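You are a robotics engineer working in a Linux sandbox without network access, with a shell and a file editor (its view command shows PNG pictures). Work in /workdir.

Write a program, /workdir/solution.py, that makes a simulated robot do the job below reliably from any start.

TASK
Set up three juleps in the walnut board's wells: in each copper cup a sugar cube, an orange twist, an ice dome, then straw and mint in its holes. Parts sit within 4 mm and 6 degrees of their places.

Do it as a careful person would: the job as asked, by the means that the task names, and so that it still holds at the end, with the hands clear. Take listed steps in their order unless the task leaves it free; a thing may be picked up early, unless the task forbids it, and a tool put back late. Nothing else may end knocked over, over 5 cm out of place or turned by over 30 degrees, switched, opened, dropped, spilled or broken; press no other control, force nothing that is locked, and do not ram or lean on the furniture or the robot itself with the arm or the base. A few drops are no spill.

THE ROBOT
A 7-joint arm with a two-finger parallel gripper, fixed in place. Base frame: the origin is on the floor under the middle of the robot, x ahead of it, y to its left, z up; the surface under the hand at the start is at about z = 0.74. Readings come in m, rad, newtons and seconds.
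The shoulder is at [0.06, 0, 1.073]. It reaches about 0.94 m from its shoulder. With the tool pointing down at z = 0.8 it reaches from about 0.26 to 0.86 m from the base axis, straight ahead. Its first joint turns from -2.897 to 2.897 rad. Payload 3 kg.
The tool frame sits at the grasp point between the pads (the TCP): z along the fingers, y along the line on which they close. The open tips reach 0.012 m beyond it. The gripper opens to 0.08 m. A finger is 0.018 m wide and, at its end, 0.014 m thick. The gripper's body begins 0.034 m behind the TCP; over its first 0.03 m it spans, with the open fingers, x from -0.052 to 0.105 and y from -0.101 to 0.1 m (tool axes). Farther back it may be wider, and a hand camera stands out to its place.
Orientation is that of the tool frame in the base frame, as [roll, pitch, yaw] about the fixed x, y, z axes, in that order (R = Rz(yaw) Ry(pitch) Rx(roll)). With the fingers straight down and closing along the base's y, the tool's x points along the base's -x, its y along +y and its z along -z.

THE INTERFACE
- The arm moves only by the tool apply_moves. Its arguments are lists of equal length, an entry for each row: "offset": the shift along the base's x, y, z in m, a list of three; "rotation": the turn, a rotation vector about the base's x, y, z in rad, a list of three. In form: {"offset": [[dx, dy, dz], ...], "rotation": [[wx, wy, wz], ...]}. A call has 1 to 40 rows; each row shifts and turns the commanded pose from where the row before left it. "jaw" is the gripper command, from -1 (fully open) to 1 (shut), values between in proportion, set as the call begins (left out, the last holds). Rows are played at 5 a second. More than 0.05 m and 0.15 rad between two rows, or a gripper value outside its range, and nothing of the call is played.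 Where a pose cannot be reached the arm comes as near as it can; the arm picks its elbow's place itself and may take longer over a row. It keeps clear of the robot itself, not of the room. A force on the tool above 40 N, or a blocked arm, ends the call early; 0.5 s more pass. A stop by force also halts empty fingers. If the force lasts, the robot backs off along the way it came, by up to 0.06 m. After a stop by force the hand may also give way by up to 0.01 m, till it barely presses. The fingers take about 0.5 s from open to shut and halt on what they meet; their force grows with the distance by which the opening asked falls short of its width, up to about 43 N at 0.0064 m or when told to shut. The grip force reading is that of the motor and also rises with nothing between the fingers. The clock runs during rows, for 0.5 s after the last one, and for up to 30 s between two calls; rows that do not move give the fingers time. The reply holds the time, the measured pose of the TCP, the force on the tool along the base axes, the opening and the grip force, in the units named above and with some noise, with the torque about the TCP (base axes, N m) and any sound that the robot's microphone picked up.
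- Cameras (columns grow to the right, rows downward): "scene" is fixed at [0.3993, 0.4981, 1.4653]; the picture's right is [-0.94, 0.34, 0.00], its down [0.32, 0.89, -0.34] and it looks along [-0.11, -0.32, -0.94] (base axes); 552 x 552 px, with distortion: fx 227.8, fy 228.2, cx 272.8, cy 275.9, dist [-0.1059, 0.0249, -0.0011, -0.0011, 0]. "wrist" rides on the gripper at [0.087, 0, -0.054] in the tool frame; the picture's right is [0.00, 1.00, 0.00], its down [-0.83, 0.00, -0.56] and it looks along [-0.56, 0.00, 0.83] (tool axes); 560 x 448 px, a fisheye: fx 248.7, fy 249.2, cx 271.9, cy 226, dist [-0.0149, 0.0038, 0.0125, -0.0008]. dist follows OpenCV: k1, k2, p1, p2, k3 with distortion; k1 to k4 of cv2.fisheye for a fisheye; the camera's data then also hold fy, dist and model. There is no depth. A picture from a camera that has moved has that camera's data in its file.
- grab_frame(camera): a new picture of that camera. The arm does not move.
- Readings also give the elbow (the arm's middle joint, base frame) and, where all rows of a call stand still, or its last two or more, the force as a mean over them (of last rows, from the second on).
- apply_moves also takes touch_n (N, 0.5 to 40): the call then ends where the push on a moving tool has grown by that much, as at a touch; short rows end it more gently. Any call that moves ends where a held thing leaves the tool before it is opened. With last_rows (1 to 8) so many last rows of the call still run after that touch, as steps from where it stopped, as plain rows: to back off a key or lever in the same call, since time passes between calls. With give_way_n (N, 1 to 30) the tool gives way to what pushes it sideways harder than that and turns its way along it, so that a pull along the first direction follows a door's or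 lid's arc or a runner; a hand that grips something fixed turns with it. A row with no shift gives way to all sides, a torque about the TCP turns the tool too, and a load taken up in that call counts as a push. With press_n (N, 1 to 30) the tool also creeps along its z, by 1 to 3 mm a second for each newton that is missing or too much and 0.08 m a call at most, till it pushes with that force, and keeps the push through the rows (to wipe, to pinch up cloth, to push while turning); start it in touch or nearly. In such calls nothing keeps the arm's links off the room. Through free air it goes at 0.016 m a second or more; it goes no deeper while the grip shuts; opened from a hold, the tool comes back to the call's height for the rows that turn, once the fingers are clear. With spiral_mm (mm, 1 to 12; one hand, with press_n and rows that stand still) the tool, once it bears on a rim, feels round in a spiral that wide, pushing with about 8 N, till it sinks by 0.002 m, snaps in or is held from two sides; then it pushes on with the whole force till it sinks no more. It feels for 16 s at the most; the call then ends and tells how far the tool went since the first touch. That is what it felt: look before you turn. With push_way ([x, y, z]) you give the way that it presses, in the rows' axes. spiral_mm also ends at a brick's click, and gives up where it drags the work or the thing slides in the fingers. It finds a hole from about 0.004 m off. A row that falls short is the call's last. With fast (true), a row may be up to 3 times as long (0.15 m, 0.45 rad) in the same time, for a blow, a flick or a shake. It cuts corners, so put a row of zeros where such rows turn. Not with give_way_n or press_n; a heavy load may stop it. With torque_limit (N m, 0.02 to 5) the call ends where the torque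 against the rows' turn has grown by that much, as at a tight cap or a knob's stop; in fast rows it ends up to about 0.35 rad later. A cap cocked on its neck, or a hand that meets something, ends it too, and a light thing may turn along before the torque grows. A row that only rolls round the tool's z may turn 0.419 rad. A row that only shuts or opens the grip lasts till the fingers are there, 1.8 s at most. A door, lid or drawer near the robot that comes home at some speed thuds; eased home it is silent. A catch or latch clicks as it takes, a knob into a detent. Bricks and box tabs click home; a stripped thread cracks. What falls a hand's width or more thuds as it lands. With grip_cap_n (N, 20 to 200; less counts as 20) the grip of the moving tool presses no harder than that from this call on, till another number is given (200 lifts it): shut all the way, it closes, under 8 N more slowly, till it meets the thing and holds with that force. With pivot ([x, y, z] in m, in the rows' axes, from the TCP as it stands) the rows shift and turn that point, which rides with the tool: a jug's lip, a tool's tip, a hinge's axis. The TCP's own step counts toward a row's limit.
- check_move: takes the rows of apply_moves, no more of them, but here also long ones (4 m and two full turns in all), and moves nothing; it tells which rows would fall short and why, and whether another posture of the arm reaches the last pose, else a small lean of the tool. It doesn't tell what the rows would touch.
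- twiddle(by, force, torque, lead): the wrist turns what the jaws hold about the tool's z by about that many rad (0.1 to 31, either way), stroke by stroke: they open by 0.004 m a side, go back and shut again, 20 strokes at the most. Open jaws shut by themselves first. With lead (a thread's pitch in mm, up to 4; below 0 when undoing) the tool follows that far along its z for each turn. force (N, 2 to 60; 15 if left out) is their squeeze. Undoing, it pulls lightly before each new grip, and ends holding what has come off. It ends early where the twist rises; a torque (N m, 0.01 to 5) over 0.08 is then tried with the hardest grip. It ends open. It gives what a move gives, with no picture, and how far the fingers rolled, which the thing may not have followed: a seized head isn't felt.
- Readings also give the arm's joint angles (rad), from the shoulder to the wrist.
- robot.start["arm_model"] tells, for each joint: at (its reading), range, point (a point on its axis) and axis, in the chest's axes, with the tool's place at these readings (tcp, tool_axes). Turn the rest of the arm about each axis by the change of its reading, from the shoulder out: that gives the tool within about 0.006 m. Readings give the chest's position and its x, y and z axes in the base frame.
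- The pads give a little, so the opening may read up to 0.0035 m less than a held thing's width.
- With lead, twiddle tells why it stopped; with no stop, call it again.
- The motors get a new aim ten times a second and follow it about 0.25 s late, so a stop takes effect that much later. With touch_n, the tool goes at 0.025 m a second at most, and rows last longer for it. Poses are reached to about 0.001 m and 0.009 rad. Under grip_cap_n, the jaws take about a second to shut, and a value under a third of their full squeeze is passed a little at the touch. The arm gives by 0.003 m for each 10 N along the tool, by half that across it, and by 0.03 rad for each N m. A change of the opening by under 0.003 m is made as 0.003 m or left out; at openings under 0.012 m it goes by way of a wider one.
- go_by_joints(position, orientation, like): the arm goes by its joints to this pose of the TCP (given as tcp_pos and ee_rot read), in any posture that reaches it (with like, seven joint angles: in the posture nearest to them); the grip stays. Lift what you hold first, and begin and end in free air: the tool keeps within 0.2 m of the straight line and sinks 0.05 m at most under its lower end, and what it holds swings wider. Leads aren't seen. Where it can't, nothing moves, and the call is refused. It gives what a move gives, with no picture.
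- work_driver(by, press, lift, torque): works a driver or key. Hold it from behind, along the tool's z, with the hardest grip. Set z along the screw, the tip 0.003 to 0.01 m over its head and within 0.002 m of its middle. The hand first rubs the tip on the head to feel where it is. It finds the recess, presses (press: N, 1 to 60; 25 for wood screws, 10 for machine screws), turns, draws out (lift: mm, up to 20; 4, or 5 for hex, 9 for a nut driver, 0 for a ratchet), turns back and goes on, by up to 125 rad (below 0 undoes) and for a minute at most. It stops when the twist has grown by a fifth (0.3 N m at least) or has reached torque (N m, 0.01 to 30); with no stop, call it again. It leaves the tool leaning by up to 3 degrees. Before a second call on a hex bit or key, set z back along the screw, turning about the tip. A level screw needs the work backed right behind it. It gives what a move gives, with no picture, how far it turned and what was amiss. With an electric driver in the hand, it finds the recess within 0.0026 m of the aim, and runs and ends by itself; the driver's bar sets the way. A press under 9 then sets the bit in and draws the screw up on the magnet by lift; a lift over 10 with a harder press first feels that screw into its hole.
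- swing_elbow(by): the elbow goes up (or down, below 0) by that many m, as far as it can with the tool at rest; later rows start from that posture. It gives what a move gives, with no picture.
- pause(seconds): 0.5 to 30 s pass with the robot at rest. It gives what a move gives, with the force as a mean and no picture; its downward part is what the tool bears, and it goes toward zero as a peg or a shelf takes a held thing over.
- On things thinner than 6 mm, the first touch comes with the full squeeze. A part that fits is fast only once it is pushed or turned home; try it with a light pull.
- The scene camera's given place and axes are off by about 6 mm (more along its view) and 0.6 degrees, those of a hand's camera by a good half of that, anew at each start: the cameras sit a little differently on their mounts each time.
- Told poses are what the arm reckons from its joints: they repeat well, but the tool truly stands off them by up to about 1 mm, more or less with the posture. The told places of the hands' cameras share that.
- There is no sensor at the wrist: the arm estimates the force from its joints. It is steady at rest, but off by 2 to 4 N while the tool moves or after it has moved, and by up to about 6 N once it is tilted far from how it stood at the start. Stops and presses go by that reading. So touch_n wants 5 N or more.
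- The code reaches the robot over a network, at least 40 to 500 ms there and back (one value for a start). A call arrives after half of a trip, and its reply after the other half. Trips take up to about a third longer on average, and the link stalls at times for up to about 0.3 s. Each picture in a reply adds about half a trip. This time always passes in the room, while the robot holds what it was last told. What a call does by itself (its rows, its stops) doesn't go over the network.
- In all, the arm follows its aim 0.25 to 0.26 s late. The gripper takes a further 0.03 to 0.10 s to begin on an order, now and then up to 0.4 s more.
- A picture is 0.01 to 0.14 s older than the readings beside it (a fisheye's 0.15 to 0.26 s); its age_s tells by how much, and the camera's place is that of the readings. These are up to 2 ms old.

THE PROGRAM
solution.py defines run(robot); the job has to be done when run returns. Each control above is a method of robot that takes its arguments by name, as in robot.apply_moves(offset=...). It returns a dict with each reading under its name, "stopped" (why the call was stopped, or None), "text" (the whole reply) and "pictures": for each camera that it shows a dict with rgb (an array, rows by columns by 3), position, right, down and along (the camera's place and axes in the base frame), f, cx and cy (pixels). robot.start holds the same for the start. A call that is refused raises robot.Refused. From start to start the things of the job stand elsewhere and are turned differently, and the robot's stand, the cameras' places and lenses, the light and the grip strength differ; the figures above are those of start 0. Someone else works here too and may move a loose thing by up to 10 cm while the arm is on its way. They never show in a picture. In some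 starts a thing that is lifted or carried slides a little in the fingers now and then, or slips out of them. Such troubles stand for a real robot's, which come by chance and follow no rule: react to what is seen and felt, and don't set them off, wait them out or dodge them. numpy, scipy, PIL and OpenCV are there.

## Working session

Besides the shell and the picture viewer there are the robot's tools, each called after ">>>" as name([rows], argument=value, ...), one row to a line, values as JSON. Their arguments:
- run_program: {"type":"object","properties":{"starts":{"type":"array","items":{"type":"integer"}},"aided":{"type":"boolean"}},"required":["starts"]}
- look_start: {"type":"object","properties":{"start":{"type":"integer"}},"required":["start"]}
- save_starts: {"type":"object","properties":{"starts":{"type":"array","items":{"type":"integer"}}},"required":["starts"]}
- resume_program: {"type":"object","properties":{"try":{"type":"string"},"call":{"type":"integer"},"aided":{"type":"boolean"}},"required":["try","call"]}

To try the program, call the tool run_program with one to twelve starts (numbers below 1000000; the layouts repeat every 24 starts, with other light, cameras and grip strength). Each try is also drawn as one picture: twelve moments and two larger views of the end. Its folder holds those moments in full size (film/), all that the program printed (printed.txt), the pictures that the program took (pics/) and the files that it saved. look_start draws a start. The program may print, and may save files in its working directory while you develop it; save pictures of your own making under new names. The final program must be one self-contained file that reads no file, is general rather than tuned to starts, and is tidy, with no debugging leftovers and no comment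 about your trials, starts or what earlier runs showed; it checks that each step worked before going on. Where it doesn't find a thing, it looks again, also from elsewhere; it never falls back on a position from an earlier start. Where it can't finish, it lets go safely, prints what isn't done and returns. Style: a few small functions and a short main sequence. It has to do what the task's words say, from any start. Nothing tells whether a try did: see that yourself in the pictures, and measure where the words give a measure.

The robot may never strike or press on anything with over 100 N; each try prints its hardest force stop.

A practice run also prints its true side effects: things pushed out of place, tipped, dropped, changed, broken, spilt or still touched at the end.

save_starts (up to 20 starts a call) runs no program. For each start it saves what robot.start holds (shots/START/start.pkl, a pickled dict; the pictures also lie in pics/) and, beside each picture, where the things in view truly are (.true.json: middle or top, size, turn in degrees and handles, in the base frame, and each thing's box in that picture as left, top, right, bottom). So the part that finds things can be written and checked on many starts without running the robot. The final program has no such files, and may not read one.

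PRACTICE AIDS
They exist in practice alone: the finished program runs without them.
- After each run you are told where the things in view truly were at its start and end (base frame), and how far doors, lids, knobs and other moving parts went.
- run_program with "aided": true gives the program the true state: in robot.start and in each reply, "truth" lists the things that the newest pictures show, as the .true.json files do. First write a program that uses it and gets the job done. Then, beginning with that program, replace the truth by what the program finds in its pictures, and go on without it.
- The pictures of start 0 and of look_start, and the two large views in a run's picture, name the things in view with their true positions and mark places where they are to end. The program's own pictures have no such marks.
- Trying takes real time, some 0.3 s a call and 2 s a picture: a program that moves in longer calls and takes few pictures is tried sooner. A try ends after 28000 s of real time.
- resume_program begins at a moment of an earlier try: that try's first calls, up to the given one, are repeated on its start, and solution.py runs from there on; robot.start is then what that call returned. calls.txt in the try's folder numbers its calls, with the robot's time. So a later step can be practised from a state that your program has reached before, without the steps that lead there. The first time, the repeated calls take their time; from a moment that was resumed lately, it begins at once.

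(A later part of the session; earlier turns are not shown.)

```bash
cd /workdir && ls && wc -l src/*.py && cat mk.sh && cat src/a_geom.py src/b_arm.py src/c_pic.py
```

```text
base.py
calls.py
cam.py
data
dev.py
ed.py
exp
lg.sh
lr.sh
mk.sh
o0
o1
old
pics
runs
shots
sm.sh
solution.py
src
src_v1
start0
survey_prog.py
t1.py
t10.py
t11.py
t12.py
t13.py
t14.py
t15.py
t16.py
t2.py
t20.py
t21.py
t22.py
t23.py
t24.py
t25.py
t26.py
t27.py
t28.py
t29.py
t3.py
t30.py
t31.py
t32.py
t33.py
t34.py
t35.py
t36.py
t37.py
t38.py
t39.py
t4.py
t40.py
t41.py
t5.py
t50.py
t51.py
t52.py
t53.py
t54.py
t55.py
t56.py
t57.py
t58.py
t59.py
t6.py
t60.py
t61.py
t62.py
t63.py
t64.py
t65.py
t66.py
t67.py
t68.py
t69.py
t7.py
t70.py
t71.py
t72.py
t73.py
t74.py
t8.py
t80.py
t81.py
t82.py
t83.py
t84.py
t85.py
t86.py
t87.py
t88.py
t89.py
t9.py
tools_show.py
toy
v
vv.py
vw.py
   178 src/a_geom.py
   150 src/b_arm.py
   148 src/c_pic.py
   101 src/d_cal.py
   226 src/e_find.py
   202 src/f_stick.py
   151 src/g_room.py
   132 src/h_plan.py
    65 src/h_push.py
   188 src/i_hand.py
   117 src/j_count.py
   453 src/k_job.py
  2111 total
#!/bin/bash
# usage: mk.sh extra.py  -> solution.py = src/* + extra
cat src/*.py "$@" > solution.py
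"""Sets up three juleps in the walnut board's wells, as the recipe card shows them.

The hand camera surveys the counter and finds the parts. Each part is then looked at closely, gripped in
a way that keeps the hand clear at both ends, put in its place and checked there.
"""
from collections import namedtuple
from contextlib import suppress
from copy import copy
from itertools import chain, islice, product

import cv2
import numpy as np
from scipy import ndimage
from scipy.optimize import least_squares
from scipy.spatial.transform import Rotation

UP = np.array([0.0, 0.0, 1.0])
TOOL_DOWN = np.diag([-1.0, 1.0, -1.0])
LENS = np.array([0.087, 0.0, -0.054])      # the hand camera's nominal place in the tool frame
PAD = (0.009, 0.0092, 0.0094)              # a finger pad's half width, thickness and reach beyond the TCP
FINGERTIP = 0.012

COUNTER = 0.74
FLOOR = 0.004                              # the thickness of a cup's floor, of the dish and of the ice pan
BOARD_SIZE = (0.135, 0.0475, 0.022)        # half length, half width, height
WELL_PITCH, WELL_RADIUS, WELL_DEPTH = 0.088, 0.0264, 0.010
CUP_HEIGHT, CUP_MOUTH, CUP_FOOT, CUP_INSIDE = 0.095, 0.0282, 0.0242, 0.0235
HOLE_HEIGHT, HOLE_DEPTH, HOLE_OFFSET, HOLE_RADIUS = 0.078, 0.056, 0.0125, 0.0041
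CUBE_SIDE, TWIST_TOP = 0.015, 0.0115
STICK, CROWN = 0.1245, 0.110               # the length of a straw or stalk; where a stalk's leaves sit
STRAW_RADIUS, STEM_RADIUS = 0.0035, 0.0022

# outline: (height, radius) pairs. seat: where its foot belongs, in the frame of what carries it.
# grip: the height at which it is held. tilts: of the tool against its axis, the best first.
# sides: the yaws at which it can be gripped. turns: in how many positions round its axis it looks the same.
# width: between the pads. pinch: the opening asked to hold it. opening: to reach round it.
Kind = namedtuple("Kind", "name outline seat grip tilts sides turns width pinch opening")
ROUND = 24
ALL_ROUND = tuple(np.arange(ROUND) * 2 * np.pi / ROUND)
BOARD = Kind("walnut board", None, None, None, None, None, 2, None, None, None)
CUP = Kind("copper cup", ((0, 0.026), (CUP_HEIGHT, 0.030)), (0, 0, BOARD_SIZE[2] - WELL_DEPTH),
           0.084, (0, 0.2, -0.2, 0.4, -0.4, 0.6, -0.6, 0.8, 1.0), ALL_ROUND, ROUND, 0.0585, 0.054, 0.072)
CUBE = Kind("sugar cube", ((0, 0.0105), (CUBE_SIDE, 0.0105)), (0, -0.009, FLOOR),
            0.0178, (0, 0.2, -0.2, 0.3, -0.3), ALL_ROUND[::6], 4, 0.0144, 0.011, 0.024)
TWIST = Kind("orange twist", ((0, 0.012), (0.014, 0.012)), (-0.0012, 0.0095, FLOOR),
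             0.0145, (0, 0.2, -0.2, 0.3, -0.3), ALL_ROUND[::12], 1, 0.0144, 0.011, 0.023)
DOME = Kind("ice dome", ((0, 0.023), (0.05, 0.026), (0.052, 0.029), (0.066, 0.026), (0.076, 0.016), (0.08, 0.003)),
            (0, 0, 0.045), 0.056, (0, 0.15, -0.15, 0.3, -0.3, 0.55, 0.8, 1.0), ALL_ROUND[1::2], 2, 0.056, 0.051, 0.068)
STRAW = Kind("straw", ((0, STRAW_RADIUS), (STICK, STRAW_RADIUS)), (HOLE_OFFSET, 0, HOLE_HEIGHT - HOLE_DEPTH),
             0.113, (0, 0.2, -0.15, 0.4, 0.6), ALL_ROUND, ROUND, 0.007, 0.0069, 0.018)
MINT = Kind("mint stalk", ((0, STEM_RADIUS), (0.098, STEM_RADIUS), (0.103, 0.012), (CROWN, 0.0155), (0.118, 0.012),
                           (STICK, 0.003)), (-HOLE_OFFSET, 0, HOLE_HEIGHT - HOLE_DEPTH),
            CROWN, (0, 0.3, 0.75, 0.9, 0.62, 1.1, 1.3, 1.45), ALL_ROUND, ROUND, 0.030, 0.026, 0.039)
KINDS = (BOARD, CUP, CUBE, TWIST, DOME, STRAW, MINT)


# ------------------------------------------------------------------ geometry

def unit(v):
    v = np.asarray(v, float)
    return v / (np.linalg.norm(v, axis=-1, keepdims=True) + 1e-12)


def turn(vector):
    return cv2.Rodrigues(np.asarray(vector, float))[0]


def turn_vector(matrix):
    return Rotation.from_matrix(matrix).as_rotvec()


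def wrap(angle, period=2 * np.pi):
    return (angle + period / 2) % period - period / 2


def heading(angle):
    return np.array([np.cos(angle), np.sin(angle), 0.0])


def bearing(v):
    return np.arctan2(v[1], v[0])


def at_height(p, z):
    return np.array([p[0], p[1], z])


def apart(a, b):
    """Distance between two places, seen from above."""
    return np.hypot(a[0] - b[0], a[1] - b[1])


def facing(yaw, tilt=0.0):
    """Tool axes with the fingers down, the camera looking along yaw, and the fingers tilted that way."""
    return turn(yaw * UP) @ turn([0.0, -tilt, 0.0]) @ TOOL_DOWN


def swing(a, b):
    """The shortest rotation vector that turns direction a into direction b."""
    axis = np.cross(a, b)
    return unit(axis) * np.arctan2(np.linalg.norm(axis), np.dot(a, b))


def ramp(x, low, high):
    """Goes from 0 at low to 1 at high."""
    return np.clip((x - low) / (high - low), 0.0, 1.0)


def circle(count):
    """Level directions all round."""
    angles = np.arange(count) * 2 * np.pi / count
    return np.c_[np.cos(angles), np.sin(angles), np.zeros(count)]


def ring_round(way, radius):
    """Eight offsets round a direction."""
    return radius * circle(8) @ turn(swing(UP, way)).T


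def box_skin(low, high, step):
    """Points on the faces of a box."""
    axes = [np.linspace(a, b, int(abs(b - a) / step) + 2) for a, b in zip(low, high)]
    points = np.stack(np.meshgrid(*axes), -1).reshape(-1, 3)
    return points[((points == low) | (points == high)).any(1)]


def thinned(points, cell):
    """One point from each small cube of space."""
    return points[np.unique(np.round(points / cell) @ [1e8, 1e4, 1.0], return_index=True)[1]]


class Pose(namedtuple("Pose", "p R")):
    """A place and three axes. pose @ other chains poses, pose(points) carries points out of its frame."""

    def __matmul__(self, other):
        return Pose(self.p + self.R @ other.p, self.R @ other.R)

    def __call__(self, points):
        return self.p + np.asarray(points) @ self.R.T

    def inverse(self):
        return Pose(-self.p @ self.R, self.R.T)

    def shifted(self, by):
        return Pose(self.p + by, self.R)

    def backed(self, by):
        return self.shifted(-by * self.R[:, 2])

    def spun(self, angle):
        return Pose(self.p, self.R @ turn(angle * UP))


class Part:
    """A thing of the job. Its frame sits under its middle, z along its axis, x to the right once it is in place."""

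    def __init__(self, kind, foot, yaw=0.0, way=UP, quality=1.0):
        self.kind, self.quality = kind, quality
        self.pose = Pose(np.array(foot, float), turn(swing(UP, way)) @ turn(yaw * UP))

    foot = property(lambda self: self.pose.p)
    way = property(lambda self: self.pose.R[:, 2])
    yaw = property(lambda self: bearing(self.pose.R[:, 0]))
    middle = property(lambda self: self.pose(UP * (self.kind.outline[-1][0] / 2 if self.kind.outline else 0.0)))

    def face(self, yaw):
        """Of the positions that the pictures can't tell apart, takes the one nearest to yaw."""
        self.pose = self.pose.spun(yaw + wrap(self.yaw - yaw, 2 * np.pi / max(self.kind.turns, 2)) - self.yaw)
        return self


def skin(kind, step=0.0015):
    """Points on the surface of a thing, in its own frame."""
    if kind is BOARD:
        return box_skin([-BOARD_SIZE[0], -BOARD_SIZE[1], BOARD_SIZE[2]], BOARD_SIZE, step)
    corners = np.array([(0.0, 0.0), *kind.outline, (kind.outline[-1][0], 0.0)])
    rings = np.vstack([np.linspace(a, b, int(np.linalg.norm(b - a) / step) + 2) for a, b in zip(corners, corners[1:])])
    return np.vstack([height * UP + radius * circle(int(2 * np.pi * radius / step) + 3) for height, radius in rings])


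# ------------------------------------------------------------------ the arm

class Kinematics:
    """The arm's joints, to tell beforehand which poses it can reach."""

    def __init__(self, start):
        model = start["arm_model"]
        chest = np.array(start["chest position"])
        self.zero = np.array(model["at"])
        self.limits = np.array(model["range"])
        self.points = np.array(model["point"]) + chest
        self.axes = unit(model["axis"])
        self.tcp = np.array(model["tcp"]) + chest
        self.tool = Rotation.from_euler("xyz", start["ee_rot"]).as_matrix()
        self.shoulder = self.points[0]

    def forward(self, q):
        R, t, points, axes = np.eye(3), np.zeros(3), [], []
        for point, axis, angle in zip(self.points, self.axes, q - self.zero):
            points.append(R @ point + t)
            axes.append(R @ axis)
            R = R @ turn(axis * angle)
            t = points[-1] - R @ point
        return R @ self.tcp + t, R @ self.tool, np.array(points), np.array(axes)

    def azimuth(self, p):
        return bearing(p - self.shoulder)

    def split(self, pose):
        """A tool orientation as its lean from straight down and a yaw within the last joint's range."""
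        lean = swing(-UP, pose.R[:, 2])
        yaw = bearing(-(turn(-lean) @ pose.R)[:, 0])
        middle = self.azimuth(pose.p) - self.limits[6].mean()
        return lean, middle + wrap(yaw - middle)

    def swivel(self, q):
        """How far the elbow is swung aside from its highest place."""
        shoulder, elbow, wrist = self.forward(q)[2][[0, 3, 4]]
        normal = unit(np.cross(wrist - shoulder, elbow - shoulder))
        return np.arcsin(abs(normal[2]) / np.hypot(*unit(wrist - shoulder)[:2]) / 1.001)

    def forearm(self, q):
        """Points round the forearm, whose wrist end bulges to one side."""
        _, _, points, axes = self.forward(q)
        rim = 0.056 * circle(16) @ turn(swing(UP, axes[5])).T
        return np.vstack([points[4] - back * axes[4] + side * axes[5] + rim
                          for back in (0.0, 0.07, 0.14, 0.21) for side in (-0.05, 0.0, 0.065, 0.13)])

    def solve(self, pose):
        """Elbow-up joint angles for a pose, or None where it lies out of easy reach."""
        low, high = self.limits[:, 0] + 0.06, self.limits[:, 1] - 0.06
        low[2:4], high[2] = (-0.1, 0.56), 0.1
        azimuth = self.azimuth(pose.p)
        q = np.array([azimuth, 0.4, 0.0, 1.9, 0.0, 0.8, azimuth - self.split(pose)[1]])
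        for _ in range(60):
            q = np.clip(q, low, high)
            here, axes_now, points, axes = self.forward(q)
            error = np.r_[pose.p - here, 0.3 * turn_vector(pose.R @ axes_now.T)]
            if np.linalg.norm(error) < 5e-4:
                return q
            J = np.vstack([np.cross(axes, here - points).T, 0.3 * axes.T])
            step = J.T @ np.linalg.solve(J @ J.T + 2e-4 * np.eye(6), error)
            J[:, ((q <= low) & (step < 0)) | ((q >= high) & (step > 0))] = 0.0
            step = J.T @ np.linalg.solve(J @ J.T + 2e-4 * np.eye(6), error)
            q = q + step * min(1.0, 0.4 / (np.abs(step).max() + 1e-9))
        return None


class Arm:
    """Moves the tool to absolute poses and keeps the newest readings."""

    def __init__(self, robot):
        self.robot = robot
        self.joints = Kinematics(robot.start)
        self.read(robot.start)
        self.aim, self.resting = self.pose, False

    def read(self, reply):
        self.pose = Pose(np.array(reply["tcp_pos"]), Rotation.from_euler("xyz", reply["ee_rot"]).as_matrix())
        self.q, self.stopped = np.array(reply["joint angles"]), reply.get("stopped")
        self.width, self.squeeze = reply["grip_width"], reply["finger_force"]

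    def steps(self, start, end, stride):
        """Poses from start to end, near enough to each other to be rows."""
        (lean0, yaw0), (lean1, yaw1) = self.joints.split(start), self.joints.split(end)
        angle = np.linalg.norm(lean1 - lean0) + abs(yaw1 - yaw0)
        count = int(np.ceil(max(np.linalg.norm(end.p - start.p) / stride, angle / 0.14, 1)))
        return [Pose(start.p + (end.p - start.p) * s,
                     turn(lean0 + (lean1 - lean0) * s) @ facing(yaw0 + (yaw1 - yaw0) * s))
                for s in np.arange(1, count + 1) / count]

    def miss(self):
        """How far the tool stands from its aim, a turn of a tenth of a radian counting as a centimetre."""
        return max(np.linalg.norm(self.pose.p - self.aim.p), 0.1 * np.linalg.norm(turn_vector(self.pose.R @ self.aim.R.T)))

    def play(self, *poses, stride=0.04, **options):
        """Sends the rows that lead through the poses; tells whether they all ran."""
        path = [self.aim]
        for pose in poses:
            path += self.steps(path[-1], pose, stride)
        self.resting = len(poses) > 2 and poses[-1] is poses[-3]
        for first in range(0, len(path) - 1, 40):
            part = path[first:first + 41]
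            self.read(self.robot.apply_moves(
                offset=[(b.p - a.p).tolist() for a, b in zip(part, part[1:])],
                rotation=[turn_vector(b.R @ a.R.T).tolist() for a, b in zip(part, part[1:])], **options))
            self.aim = part[-1]
            if self.stopped or self.miss() > 0.012:
                self.aim, self.resting = self.pose, False
                return False
        return True

    def move(self, *poses, **options):
        """Goes through the poses, making up for a small shortfall; tells whether the last one was reached."""
        for _ in range(3):
            if not self.play(*poses, **options):
                return False
            if self.miss() < 0.002:
                return True
            self.aim, poses = self.pose, poses[-1:]
        return False

    def feel(self, *poses):
        """Goes slowly through the poses; tells whether it got there without touching anything."""
        return self.play(*poses, touch_n=6)

    def rest(self):
        if not self.resting:
            self.play(self.aim, self.aim, self.aim)

    def open(self, width, rows=2):
        self.play(*[self.aim] * rows, jaw=float(np.clip(1 - width / 0.04, -1, 1)), grip_cap_n=20)
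        self.resting = False

    def by_joints(self, pose):
        """Goes to a pose in free air and takes the elbow-up posture there."""
        like = self.joints.solve(pose)
        if like is not None:
            with suppress(self.robot.Refused):
                self.read(self.robot.go_by_joints(position=pose.p.tolist(), like=like.tolist(),
                                                  orientation=Rotation.from_matrix(pose.R).as_euler("xyz").tolist()))
                self.aim, self.resting = self.pose, False

    def raise_elbow(self):
        if self.joints.swivel(self.q) > 0.15:
            with suppress(self.robot.Refused):
                self.read(self.robot.swing_elbow(by=0.2))
                self.move(self.aim)


# ------------------------------------------------------------------ pictures

def told_axes(data):
    """A camera's right, down and along, as rows."""
    return Rotation.from_matrix([data["right"], data["down"], data["along"]]).as_matrix()


class Picture:
    """A picture of the hand camera, with the mapping between its pixels and the room."""

    def __init__(self, data, tool, width, mount, white):
        self.rgb, white = np.asarray(data["rgb"], np.uint8), np.float32(white)
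        tones = np.log(cv2.GaussianBlur(np.float32(self.rgb), (0, 0), 0.6) / white + 0.04)
        self.layers = np.float16([(self.rgb / white).mean(2), tones.mean(2),
                                  tones[..., 0] - tones[..., 1], tones[..., 2] - tones[..., 1]])
        self.tool, self.width = tool, width
        self.told_place, self.told_axes = np.array(data["position"], float), told_axes(data)
        self.K = np.array([[data["f"], 0, data["cx"]], [0, data["fy"], data["cy"]], [0, 0, 1.0]])
        self.dist = np.array(data["dist"], float)
        self.remount(mount)
        self.free = self.free_pixels()

    gray = property(lambda self: np.float32(self.layers[0]))
    light = property(lambda self: np.float32(self.layers[1]))
    red = property(lambda self: np.float32(self.layers[2]))
    blue = property(lambda self: np.float32(self.layers[3]))

    def remount(self, mount):
        """Applies the camera's measured offset from its told place: a turn and a shift in its own axes."""
        self.axes = turn(mount[:3]) @ self.told_axes
        self.place = self.told_place + mount[3:] @ self.told_axes

    def pixels(self, points):
        v = (np.asarray(points, np.float32) - np.float32(self.place)) @ np.float32(self.axes.T)
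        r = np.hypot(v[..., 0], v[..., 1]) + 1e-9
        a = np.arctan2(r, v[..., 2])
        a2, k = a * a, np.float32(self.dist)
        scale = a * (1 + a2 * (k[0] + a2 * (k[1] + a2 * (k[2] + a2 * k[3])))) / r
        scale = np.where(a < 1.4, scale, 10 / r)
        return v[..., :2] * scale[..., None] * np.float32(self.K.diagonal()[:2]) + np.float32(self.K[:2, 2])

    def own_rays(self, pixels):
        flat = cv2.fisheye.undistortPoints(np.array(pixels, float).reshape(-1, 1, 2), self.K, self.dist)
        return unit(np.c_[flat.reshape(-1, 2), np.ones(len(flat))]).reshape(np.shape(pixels)[:-1] + (3,))

    def rays(self, pixels):
        return self.own_rays(pixels) @ self.axes

    def on_level(self, pixels, z):
        rays = self.rays(pixels)
        return self.place + rays * (z - self.place[2]) / np.minimum(rays[..., 2:], -1e-3)

    def cover(self, mask, points):
        """Clears the pixels behind a convex body."""
        outline = cv2.convexHull(np.round(self.pixels(np.asarray(points))).astype(np.int32))
        cv2.fillConvexPoly(mask, outline, 0)

    def free_pixels(self):
        """The pixels that show the room: inside the lens circle and not hidden by the hand."""
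        rows, columns = np.indices(self.rgb.shape[:2])
        radius = np.hypot(columns - self.K[0, 2], rows - self.K[1, 2])
        mask = (radius < 1.08 * self.K[0, 0]).astype(np.uint8)
        edge = self.pixels(self.tool([[0.021, y, -0.030] for y in np.linspace(-0.14, 0.14, 29)]))
        mask[rows > np.interp(columns, edge[:, 0], edge[:, 1])] = 0
        for side in (-1, 1):
            for part in ([(0.014, -0.002, 0.016), (-0.012, -0.002, 0.018)],
                         [(-0.004, -0.002, 0.016), (-0.024, 0.002, 0.028), (-0.036, 0.002, 0.028)]):
                self.cover(mask, self.tool([[x, side * (self.width / 2 + y), z] for z, *ys in part
                                                 for y in ys for x in (-0.012, 0.012)]))
        mask[[0, -1]] = mask[:, [0, -1]] = 0
        return mask

    def view_of(self, points):
        """Where the points show, and how much this picture counts there."""
        pixels, offset = self.pixels(points), np.float32(self.place) - np.asarray(points, np.float32)
        square = (offset ** 2).sum(-1)
        return pixels, self.at(self.free, pixels) * np.maximum(offset[..., 2], 0.0) ** 2 / square ** 2

    @staticmethod
    def at(image, pixels):
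        flat = pixels.reshape(-1, 2).astype(np.float32)
        padded = np.resize(flat, (-(-len(flat) // 256), 256, 2))
        values = cv2.remap(image, padded, None, cv2.INTER_LINEAR)
        return values.reshape((-1,) + image.shape[2:])[:len(flat)].reshape(pixels.shape[:-1] + image.shape[2:])


class Grid:
    """Square cells over a patch of the counter."""

    def __init__(self, middle, reach, cell):
        self.cell = cell
        self.size = 2 * int(round(reach / cell)) + 1
        self.corner = np.array(middle[:2]) - cell * (self.size // 2)

    def points(self, z):
        rows, columns = np.indices((self.size, self.size))
        return np.float32(self.place(np.stack([columns, rows], -1), z))

    def place(self, cells, z):
        flat = self.corner + np.asarray(cells) * self.cell
        return np.concatenate([flat, np.broadcast_to(z, flat.shape[:-1])[..., None]], -1)

    def cells(self, points):
        return (np.asarray(points)[..., :2] - self.corner) / self.cell

    def round(self, middle, radius):
        """Tells which cells lie near a place."""
        return np.float32(np.linalg.norm(self.points(0.0)[..., :2] - middle[:2], axis=-1) < radius)

    def mean(self, image, inside, reach, yaw=0.0):
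        """The mean of an image round each cell, over the offsets x, y (turned by yaw) where inside(x, y) holds."""
        count = int(reach / self.cell) + 1
        y, x = np.mgrid[-count:count + 1, -count:count + 1] * self.cell
        mask = inside(np.cos(yaw) * x + np.sin(yaw) * y, np.cos(yaw) * y - np.sin(yaw) * x).astype(np.float32)
        return cv2.filter2D(image, -1, mask / mask.sum())

    def ring(self, image, inner, outer):
        return self.mean(image, lambda x, y: (np.hypot(x, y) >= inner) & (np.hypot(x, y) <= outer), outer)

    def box(self, image, yaw, length, width):
        return self.mean(image, lambda x, y: (abs(x) <= length) & (abs(y) <= width), np.hypot(length, width), yaw)

    def best(self, score, yaws, z):
        """The top value, place and yaw of a score that depends on a yaw."""
        (_, top, _, cell), yaw = max(((cv2.minMaxLoc(score(yaw)), yaw) for yaw in yaws), key=lambda found: found[0][1])
        return top, self.place(cell, z), yaw

    def peaks(self, score, least, spacing, z, most=12):
        """The places of a score's local maxima, the highest first."""
        top = ndimage.maximum_filter(score, int(2 * spacing / self.cell) + 1)
        cells = np.argwhere((score >= top) & (score > least))
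        places = []
        for cell in cells[np.argsort(-score[tuple(cells.T)])][:20 * most]:
            if all(apart(self.place(cell[::-1], z), other) > spacing for other in places):
                places.append(self.place(cell[::-1], z))
        return places[:most]


def blend(pictures, layers, points):
    """The mean over the pictures of what their layers show at the points."""
    total = weights = 0.0
    for picture, layer in zip(pictures, layers):
        pixels, weight = picture.view_of(points)
        weight = weight[..., None] if layer.ndim == 3 else weight
        total, weights = total + picture.at(layer, pixels) * weight, weights + weight
    return np.float32(total / (weights + 1e-3))
```

```bash
cd /workdir && cat src/h_plan.py src/h_push.py src/i_hand.py
```

```text
# ------------------------------------------------------------------ choosing a grip

def tips(pose):
    """The corners of the fingertips, seen along the line on which they close."""
    return pose([[-PAD[0], 0, FINGERTIP], [PAD[0], 0, FINGERTIP]])


def grasp_on(kind, tilt, yaw):
    """The tool's pose in a part's frame. Leaves, and things taken aslant, are held nearer to the fingertips."""
    if kind in (CUBE, TWIST):
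        return Pose((kind.grip - PAD[2] + 0.004 * abs(tilt)) * UP, facing(yaw, tilt)).backed(PAD[2])
    return Pose(kind.grip * UP, facing(yaw, tilt)).backed(0.004 * (kind is MINT or abs(tilt) > 0.5))


def girth(part, tool):
    """How wide a part is between the pads of a tool at this pose. A stalk's crown is a little flattened."""
    return part.kind.width * (1 - 0.2 * (part.kind is MINT) * (part.way @ tool.R[:, 1]) ** 2)


def crown_grasps(stalk):
    """Tool poses that take a lying stalk by its leaves from any side, with the fingers beside its stem,
    each with a cost for how near to the pads' edges it holds them."""
    crown, options = stalk.pose(CROWN * UP), []
    for yaw, tilt, roll in product(ALL_ROUND, np.outer([1, -1], [0.04, 0.12, 0.2, 0.32, 0.5, 0.75]).flat, (0.0, 0.2, -0.2)):
        R = facing(yaw, tilt) @ turn([roll, 0.0, 0.0])
        if stalk.way @ R[:, 2] < -0.8:
            continue
        stem = np.outer(np.linspace(-0.06, -0.01, 26), stalk.way @ R)
        stem = stem[np.abs(stem[:, 1]) > 0.012]
        for aside, depth in product((0.0, 0.005, -0.005, 0.0085, -0.0085), (0.001, 0.0065, 0.01, 0.014)):
            pose = Pose(crown - R @ [aside, 0.0, depth], R)
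            beside = np.maximum(np.abs(stem[:, 0] + aside) - PAD[0], stem[:, 2] + depth - FINGERTIP)
            if (beside[np.abs(stem[:, 1]) < 0.036] > STEM_RADIUS + 0.0007).all():
                options.append((pose, 0.5 * abs(roll) + 80 * abs(aside) + 100 * depth))
    return options


def parting(kind):
    """The opening that lets go of a part."""
    return kind.opening if kind in (CUP, DOME, MINT) else kind.width + 0.005


def release_pose(kind, seat, grasp):
    """The tool's pose for letting go of a part over its seat, the fingertips just clear of the cup or the straw."""
    pose = seat @ grasp
    if kind in (CUP, STRAW) or (kind is MINT and abs(pose.R[:, 0] @ seat.R[:, 0]) > 0.99):
        return pose
    top = seat.p[2] + (STICK + 0.003 if kind is MINT else CUP_HEIGHT - kind.seat[2] + 0.0015)
    return pose.shifted(UP * (top - tips(pose)[:, 2].min()))


def clear_of_counter(pose, kind):
    """The tool's pose, raised if the hand would touch the counter as it lets go of a part there."""
    return pose.shifted(UP * max(COUNTER + 0.002 - pose(hand_skin(parting(kind)))[:, 2].min(), 0.0))


def sight_line(grasp):
    """Points between the camera and the foot of a held stick, in the tool frame."""
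    return np.linspace(LENS, grasp.inverse()(0.03 * UP), 40)[:-4]


class Planner:
    """Weighs tool poses by the room round the hand and by the arm's reach."""
    LIMIT = 11.0

    def __init__(self, joints, relief):
        self.joints, self.relief, self.shunned = joints, relief, []

    def cost(self, pose, hand):
        lean = np.arccos(np.clip(-pose.R[2, 2], -1, 1))
        if lean > 1.55:
            return np.inf
        failed = sum(np.linalg.norm(pose.p - other.p) < 0.012 and np.abs(pose.R - other.R).max() < 0.4
                     for other in self.shunned)
        return max(self.relief.fine(pose(hand)), self.relief.fine(pose.backed(0.04)(hand))) + 0.3 * lean ** 2 + 3 * failed

    def strain(self, pose, rise):
        """The cost of reaching a pose, and the same pose this much higher, with the arm."""
        postures = []
        for near in (pose, pose.backed(0.03), pose.shifted(rise * UP)):
            postures.append(self.joints.solve(near))
            if postures[-1] is None:
                return np.inf
        forearm = self.joints.forearm(postures[0])
        return self.relief.fine(forearm) + 0.3 * self.relief.fine(forearm - 0.03 * UP) + 2 * ramp(postures[0][3], 0.8, 0.5)

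    def costs(self, poses, hand, rise=0.025):
        """The cost of each pose; those out of reach, and those much worse than the best, count as impossible."""
        costs, best = np.array([self.cost(pose, hand) for pose in poses]), np.inf
        for k in np.argsort(costs):
            costs[k] += self.strain(poses[k], rise) if costs[k] < min(self.LIMIT, best + 4) else np.inf
            best = min(best, costs[k])
        return np.where(costs < self.LIMIT, costs, np.inf)

    def best(self, options, opening):
        """The least cost among poses that each bring a cost of their own, and the pose that has it."""
        hand, best = hand_skin(opening), (np.inf, None)
        for pose, cost in sorted(options, key=lambda option: option[1]):
            for weigh in (lambda: self.cost(pose, hand), lambda: self.strain(pose, 0.02)):
                cost += weigh() if cost < min(best[0], self.LIMIT) else np.inf
            if cost < min(best[0], self.LIMIT):
                best = (cost, pose)
        return best

    def grasp(self, part, seat, at_pick, at_seat):
        """The cost of the best way to take a part to its seat, the grasp, and the seat's turn that goes with it,
        given what else stands about at either end."""
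        kind, best = part.kind, (np.inf, None, 0.0)
        yaws, rise = np.array(kind.sides), 0.07 if kind in (DOME, STRAW, MINT) else 0.025
        spin = np.abs(wrap(yaws[:, None] - yaws))
        alike = np.abs(wrap(spin, 2 * np.pi / kind.turns)) < 1e-6
        turning = np.where(alike, 0.0 if kind.turns == ROUND else 0.3 * (spin > 0.1), np.inf)
        picking, seating = self.among(at_pick), self.among(at_seat)
        for rank, tilt in enumerate(kind.tilts):
            grasps = [grasp_on(kind, tilt, yaw) for yaw in yaws]
            slant = 0.15 * rank + 1.5 * (kind in (CUBE, TWIST) and rank > 0)
            if slant < best[0]:
                pick = picking.costs([part.pose @ grasp for grasp in grasps], hand_skin(kind.opening)) + slant
                if pick.min() < best[0]:
                    hand = np.vstack([hand_skin(parting(kind))] + [sight_line(grasps[0])] * (kind is MINT))
                    total = pick[:, None] + turning + seating.costs([release_pose(kind, seat, g) for g in grasps], hand, rise)
                    i, j = np.unravel_index(total.argmin(), total.shape)
                    best = min(best, (total[i, j], grasps[i], yaws[j] - yaws[i]), key=lambda option: option[0])
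        return best

    def among(self, parts):
        """A planner for which these parts stand about."""
        planner = copy(self)
        planner.relief = copy(self.relief).stand(parts)
        return planner


# ------------------------------------------------------------------ planning nudges

# Places on a cup's floor are complex numbers here. A footprint holds a part's corners, counter-clockwise,
# and how far from its middle its weight rests.
FOOTPRINTS = {CUBE.name: (0.0075 * np.array([1 + 1j, -1 + 1j, -1 - 1j, 1 - 1j]), 0.008),
              TWIST.name: (0.001 * np.array([12 + 7j, -12 + 7j, -8 - 7j, 8 - 7j]), 0.006)}


def outside(corners, points):
    """How far points lie outside a convex outline."""
    outward = np.exp(1j * np.angle(np.roll(corners, -1) - corners) - 0.5j * np.pi)
    return ((points[..., None] - corners) / outward).real.max(-1)


def strokes(kind):
    """Pushes with a straw's tip that won't skid, in a part's frame: their start and end, and the part's shift and turn."""
    (corners, spread), rows = FOOTPRINTS[kind.name], []
    for (a, b), share, slant in product(zip(corners, np.roll(corners, -1)), (0.15, 0.3, 0.5, 0.7, 0.85), (0, 0.35, -0.35)):
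        inward, contact = 1j * (b - a) / abs(b - a), a + share * (b - a)
        way, tip, shift, spin = inward * np.exp(1j * slant), contact - STRAW_RADIUS * inward, 0.0, 0.0
        for length in range(1, 9):
            arm = contact * np.exp(1j * spin)
            rate = (arm.conjugate() * way).imag / (spread ** 2 + abs(arm) ** 2)
            drift = way - 1j * rate * arm
            if abs(np.angle(drift / inward) - spin) > 0.5:
                break
            shift, spin = shift + 0.001 * drift, spin + 0.001 * rate
            if length in (1, 2, 3, 5, 8):
                rows.append((tip - 0.0017 * way, tip + 0.001 * length * way, shift, spin))
    return np.array(rows).T


def best_stroke(kind, place, yaw, goal, goal_yaw, others):
    """The first of the few pushes that best take a part to its goal, past the cup's wall and the outlines of others:
    what they gain, and where it starts and ends."""
    def miss(place, yaw):
        return np.hypot(np.abs(place - goal) / 0.004, wrap(yaw - goal_yaw, 2 * np.pi / kind.turns) / np.radians(6))

    def room(points):
        return np.min([CUP_INSIDE - np.abs(points)] + [outside(other, points) for other in others], axis=0)

    starts, ends, shifts, spins = strokes(kind)
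    corners = FOOTPRINTS[kind.name][0]
    outline = np.r_[corners, (corners + np.roll(corners, 1)) / 2]
    places, yaws, spent, first, best = np.array([place]), np.array([yaw]), np.zeros(1), None, (0.0, None, None)
    for _ in range(6):
        turned = np.exp(1j * yaws)[:, None]
        squeeze = STRAW_RADIUS + 0.001 - np.minimum(room(places[:, None] + turned * starts),
                                                    room(places[:, None] + turned * ends) + 0.0007)
        old, new = np.nonzero(squeeze < 0.0012)
        places, yaws = places[old] + turned[old, 0] * shifts[new], yaws[old] + spins[new].real
        jam = -room(places[:, None] + np.exp(1j * yaws)[:, None] * outline).min(1)
        spent = (spent[old] + 0.6 + 60 * np.abs(ends - starts)[new] + 2 * ramp(squeeze[old, new], 0.0, 0.0012) ** 2
                 + np.maximum(jam / 0.0008, 0.0) ** 2)
        first = new if first is None else first[old]
        gain = 5 * (miss(place, yaw) - np.maximum(miss(places, yaws), 0.25)) - spent
        if len(gain) and gain.max() > best[0]:
            best = (gain.max(), *(place + np.exp(1j * yaw) * spots[first[gain.argmax()]] for spots in (starts, ends)))
        order = np.argsort(spent + 0.7 * miss(places, yaws))
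        cells = np.round(places / 0.0012) + 100 * np.round(yaws / 0.05)
        kept = order[np.sort(np.unique(cells[order], return_index=True)[1])[:700]]
        places, yaws, spent, first = places[kept], yaws[kept], spent[kept], first[kept]
    return best


# ------------------------------------------------------------------ moving, looking and gripping

class Trouble(Exception):
    """Something that keeps a step from going as planned."""


class Missing(Trouble):
    """A trouble that another go at the step wouldn't mend."""


class Hand(Arm):
    """The arm with its camera and its load. It keeps clear of what its relief holds."""

    def __init__(self, robot):
        super().__init__(robot)
        self.mount, self.white, self.relief = np.zeros(6), None, None
        self.load = self.held = self.span = None
        self.sights, self.dice = [], np.random.default_rng(0)

    def shape(self):
        """Points on the hand and its load, in the tool frame."""
        load = [self.held(skin(self.load.kind, 0.004))] if self.load else []
        return np.vstack([hand_skin(self.width)] + load)

    def headroom(self, pose, shape):
        return self.relief.headroom(pose(shape)) if self.relief else 0.0

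    def holds(self, kind):
        """A straw is held too lightly for the grip force to tell; the camera checks on that."""
        return abs(self.width - self.span) < 0.004 and (self.squeeze > 3 or kind is STRAW)

    def check_load(self):
        if self.load and not self.holds(self.load.kind):
            raise Trouble(f"a {self.load.kind.name} slipped from the fingers")

    def go(self, *poses, **options):
        arrived = self.move(*poses, **options)
        self.check_load()
        if not arrived:
            raise Trouble("the arm was stopped on its way")

    def within_reach(self, pose):
        """The pose, drawn towards the middle of the arm's range as far as it has to be."""
        way = heading(self.joints.azimuth(pose.p)) * np.sign(0.55 - apart(pose.p, self.joints.shoulder))
        nearer = (pose.shifted(pull * way) for pull in np.arange(0, 0.3, 0.015))
        return next((near for near in nearer if self.joints.solve(near) is not None), pose)

    def pass_over(self, goal):
        """Goes to a pose, over whatever stands in the way; tells whether the joints could follow."""
        shape, path = self.shape(), [self.aim] + self.steps(self.aim, goal, 0.015)
        rises, way = [self.headroom(pose, shape) for pose in path], []
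        if max(rises) > 0.001:
            level = max(pose.p[2] + max(rise, 0.0) for pose, rise in zip(path, rises))
            way = [self.within_reach(Pose(at_height(end.p, level), end.R)) for end in (self.aim, self.aim, goal, goal)]
        arrived = self.move(*way, goal, goal, goal, goal)
        self.check_load()
        if self.stopped:
            raise Trouble("the arm met something on its way")
        return arrived

    def aloft(self, pose):
        """A pose like this one, high over the counter and at an easy reach."""
        return self.within_reach(Pose(at_height(self.joints.shoulder, 1.09) + 0.47 * heading(self.joints.azimuth(pose.p)),
                                      pose.R))

    def travel(self, goal):
        """Goes to a pose; where the arm has wound itself up on the way, it unwinds high over the counter."""
        if self.pass_over(goal) and self.joints.swivel(self.q) < 0.5 and abs(self.q[0]) < 2.6:
            return
        if self.pass_over(self.aloft(self.aim)) or self.pose.p[2] > 0.97:
            self.by_joints(self.aloft(goal))
        if not self.pass_over(goal):
            raise Trouble("the arm couldn't get to a place")

    def frame(self):
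        self.rest()
        self.check_load()
        data = self.robot.grab_frame(camera="wrist")["pictures"]["wrist"]
        self.sights.append((self.pose.R, told_axes(data)))
        return data, self.pose, self.width

    def snap(self):
        """A picture, with the tool's pose as the camera's data tell it, which is finer than the arm's reading."""
        data, pose, width = self.frame()
        tool = Pose(pose.p, told_axes(data).T @ tool_from_camera(self.sights)[0])
        return Picture(data, tool, width, self.mount, self.white)

    def level(self, axes):
        """Rocks the wrist until it comes to rest along these axes, more exactly than it can be told to."""
        goal = Pose(self.aim.p, tool_from_camera(self.sights)[1] @ axes)
        for slack in np.linspace(0.0006, 0.0012, 300):
            if (np.linalg.norm(self.pose.R[:, 2] - goal.R[:, 2]) < slack + 0.0004
                    and np.linalg.norm(self.snap().tool.R[:, 2] - axes[:, 2]) < slack):
                return
            self.go(Pose(goal.p, turn(self.dice.uniform(-0.04, 0.04, 3)) @ goal.R), goal)

    def settle(self, goal, slack=0.0004):
        """Nudges the load until its foot stands over the goal's, making up for the play in the joints."""
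        for allowed in np.linspace(slack, 2 * slack, 16):
            miss = goal.p - (self.pose @ self.held).p
            if np.hypot(*miss[:2]) < allowed:
                return
            self.go(self.aim.shifted(np.clip(0.8 * miss, -0.002, 0.002) * [1, 1, 0]))

    def viewpoint(self, lens, yaw, tilt):
        """The pose that takes the camera to a place, or as near as the arm and the things on the counter let it."""
        azimuth, shape = self.joints.azimuth(lens), self.shape()
        yaw = azimuth + np.clip(0.8 + wrap(yaw - azimuth - 0.8), -1.85, 3.45)
        way = heading(azimuth) * np.sign(0.55 - apart(lens, self.joints.shoulder))
        for pull, lean in product(np.arange(0, 0.3, 0.02), (0.0, 0.15, 0.3)):
            R = turn(lean * np.cross(UP, way)) @ facing(yaw, tilt)
            pose = Pose(lens + pull * way - R @ LENS, R)
            pose = pose.shifted(UP * max(self.headroom(pose, shape), 0.0))
            if self.joints.solve(pose) is not None:
                return pose
        return self.aim

    def look(self, lens, yaw, tilt=0.0):
        self.travel(self.viewpoint(lens, yaw, tilt))
        return self.snap()

    def look_round(self, spot, yaw, height=0.16, spread=0.3):
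        """Three pictures of a spot from above, facing along yaw unless another way gets nearer."""
        best = (np.inf, [])
        for aside in (0.0, 0.5 * np.pi, -0.5 * np.pi, np.pi):
            lenses = spot + height * (UP + spread * np.array([[-1.1, 1, 0], [-1.1, -1, 0], [0.4, 0, 0]])
                                      @ turn((yaw + aside) * UP).T)
            poses = [self.viewpoint(lens, yaw + aside, -0.15) for lens in lenses]
            miss = sum(2 * apart(pose(LENS), lens) + 0.5 * (pose(LENS) - lens)[2] for pose, lens in zip(poses, lenses))
            best = min(best, (miss + 0.01 * abs(aside), poses), key=lambda option: option[0])
            if best[0] < 0.03:
                break
        pictures = []
        for pose in best[1]:
            self.travel(pose)
            pictures.append(self.snap())
        return pictures

    def firmness(self):
        """The grip force, as the mean of a few readings."""
        readings = []
        for _ in range(4):
            self.play(self.aim)
            readings.append(self.squeeze)
        return np.mean(readings)

    def pinch_lightly(self, kind):
        """The jaws stop only roughly where asked, and would crush a straw if asked for less than its width.
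        So they close to about that width until they happen to bite, and the bite lasts through a small lift."""
        here = self.aim
        for spare in np.r_[np.linspace(0.0004, 0.0001, 30), np.linspace(0.0001, 0.0, 15)]:
            self.open(kind.pinch + spare, rows=5)
            if self.squeeze > 0.9 and self.firmness() > 1.3:
                self.go(here.shifted(0.004 * UP))
                if self.firmness() > 1.1:
                    self.go(here)
                    return True
                self.go(here)
            elif self.width < kind.width - 0.0008:
                return False
            self.open(self.dice.uniform(0.013, kind.opening))
        return False

    def grip(self, part, grasp):
        """Closes on a part and works out how it sits between the pads."""
        self.span = girth(part, self.pose)
        if part.kind is STRAW:
            caught = self.pinch_lightly(STRAW)
        else:
            self.open(part.kind.pinch + self.span - part.kind.width)
            self.play(self.aim)
            caught = self.holds(part.kind)
        if not caught:
            raise Trouble(f"the fingers missed a {part.kind.name}")
        off = self.snap().tool.inverse() @ part.pose @ grasp
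        self.load = part
        self.held = Pose(off.p * [1, 0, 1], turn(turn_vector(off.R) * [0, 1, 0])) @ grasp.inverse()

    def release(self):
        """Lets go, and draws the fingers back. A stalk is first loosened, so that it can't fall sideways."""
        part, self.load = self.load, None
        part.pose = self.pose @ self.held
        if part.kind is MINT:
            self.open(self.width + 0.003, rows=4)
        self.open(parting(part.kind))
        self.go(self.aim, self.aim.backed(0.04), stride=0.015)
```

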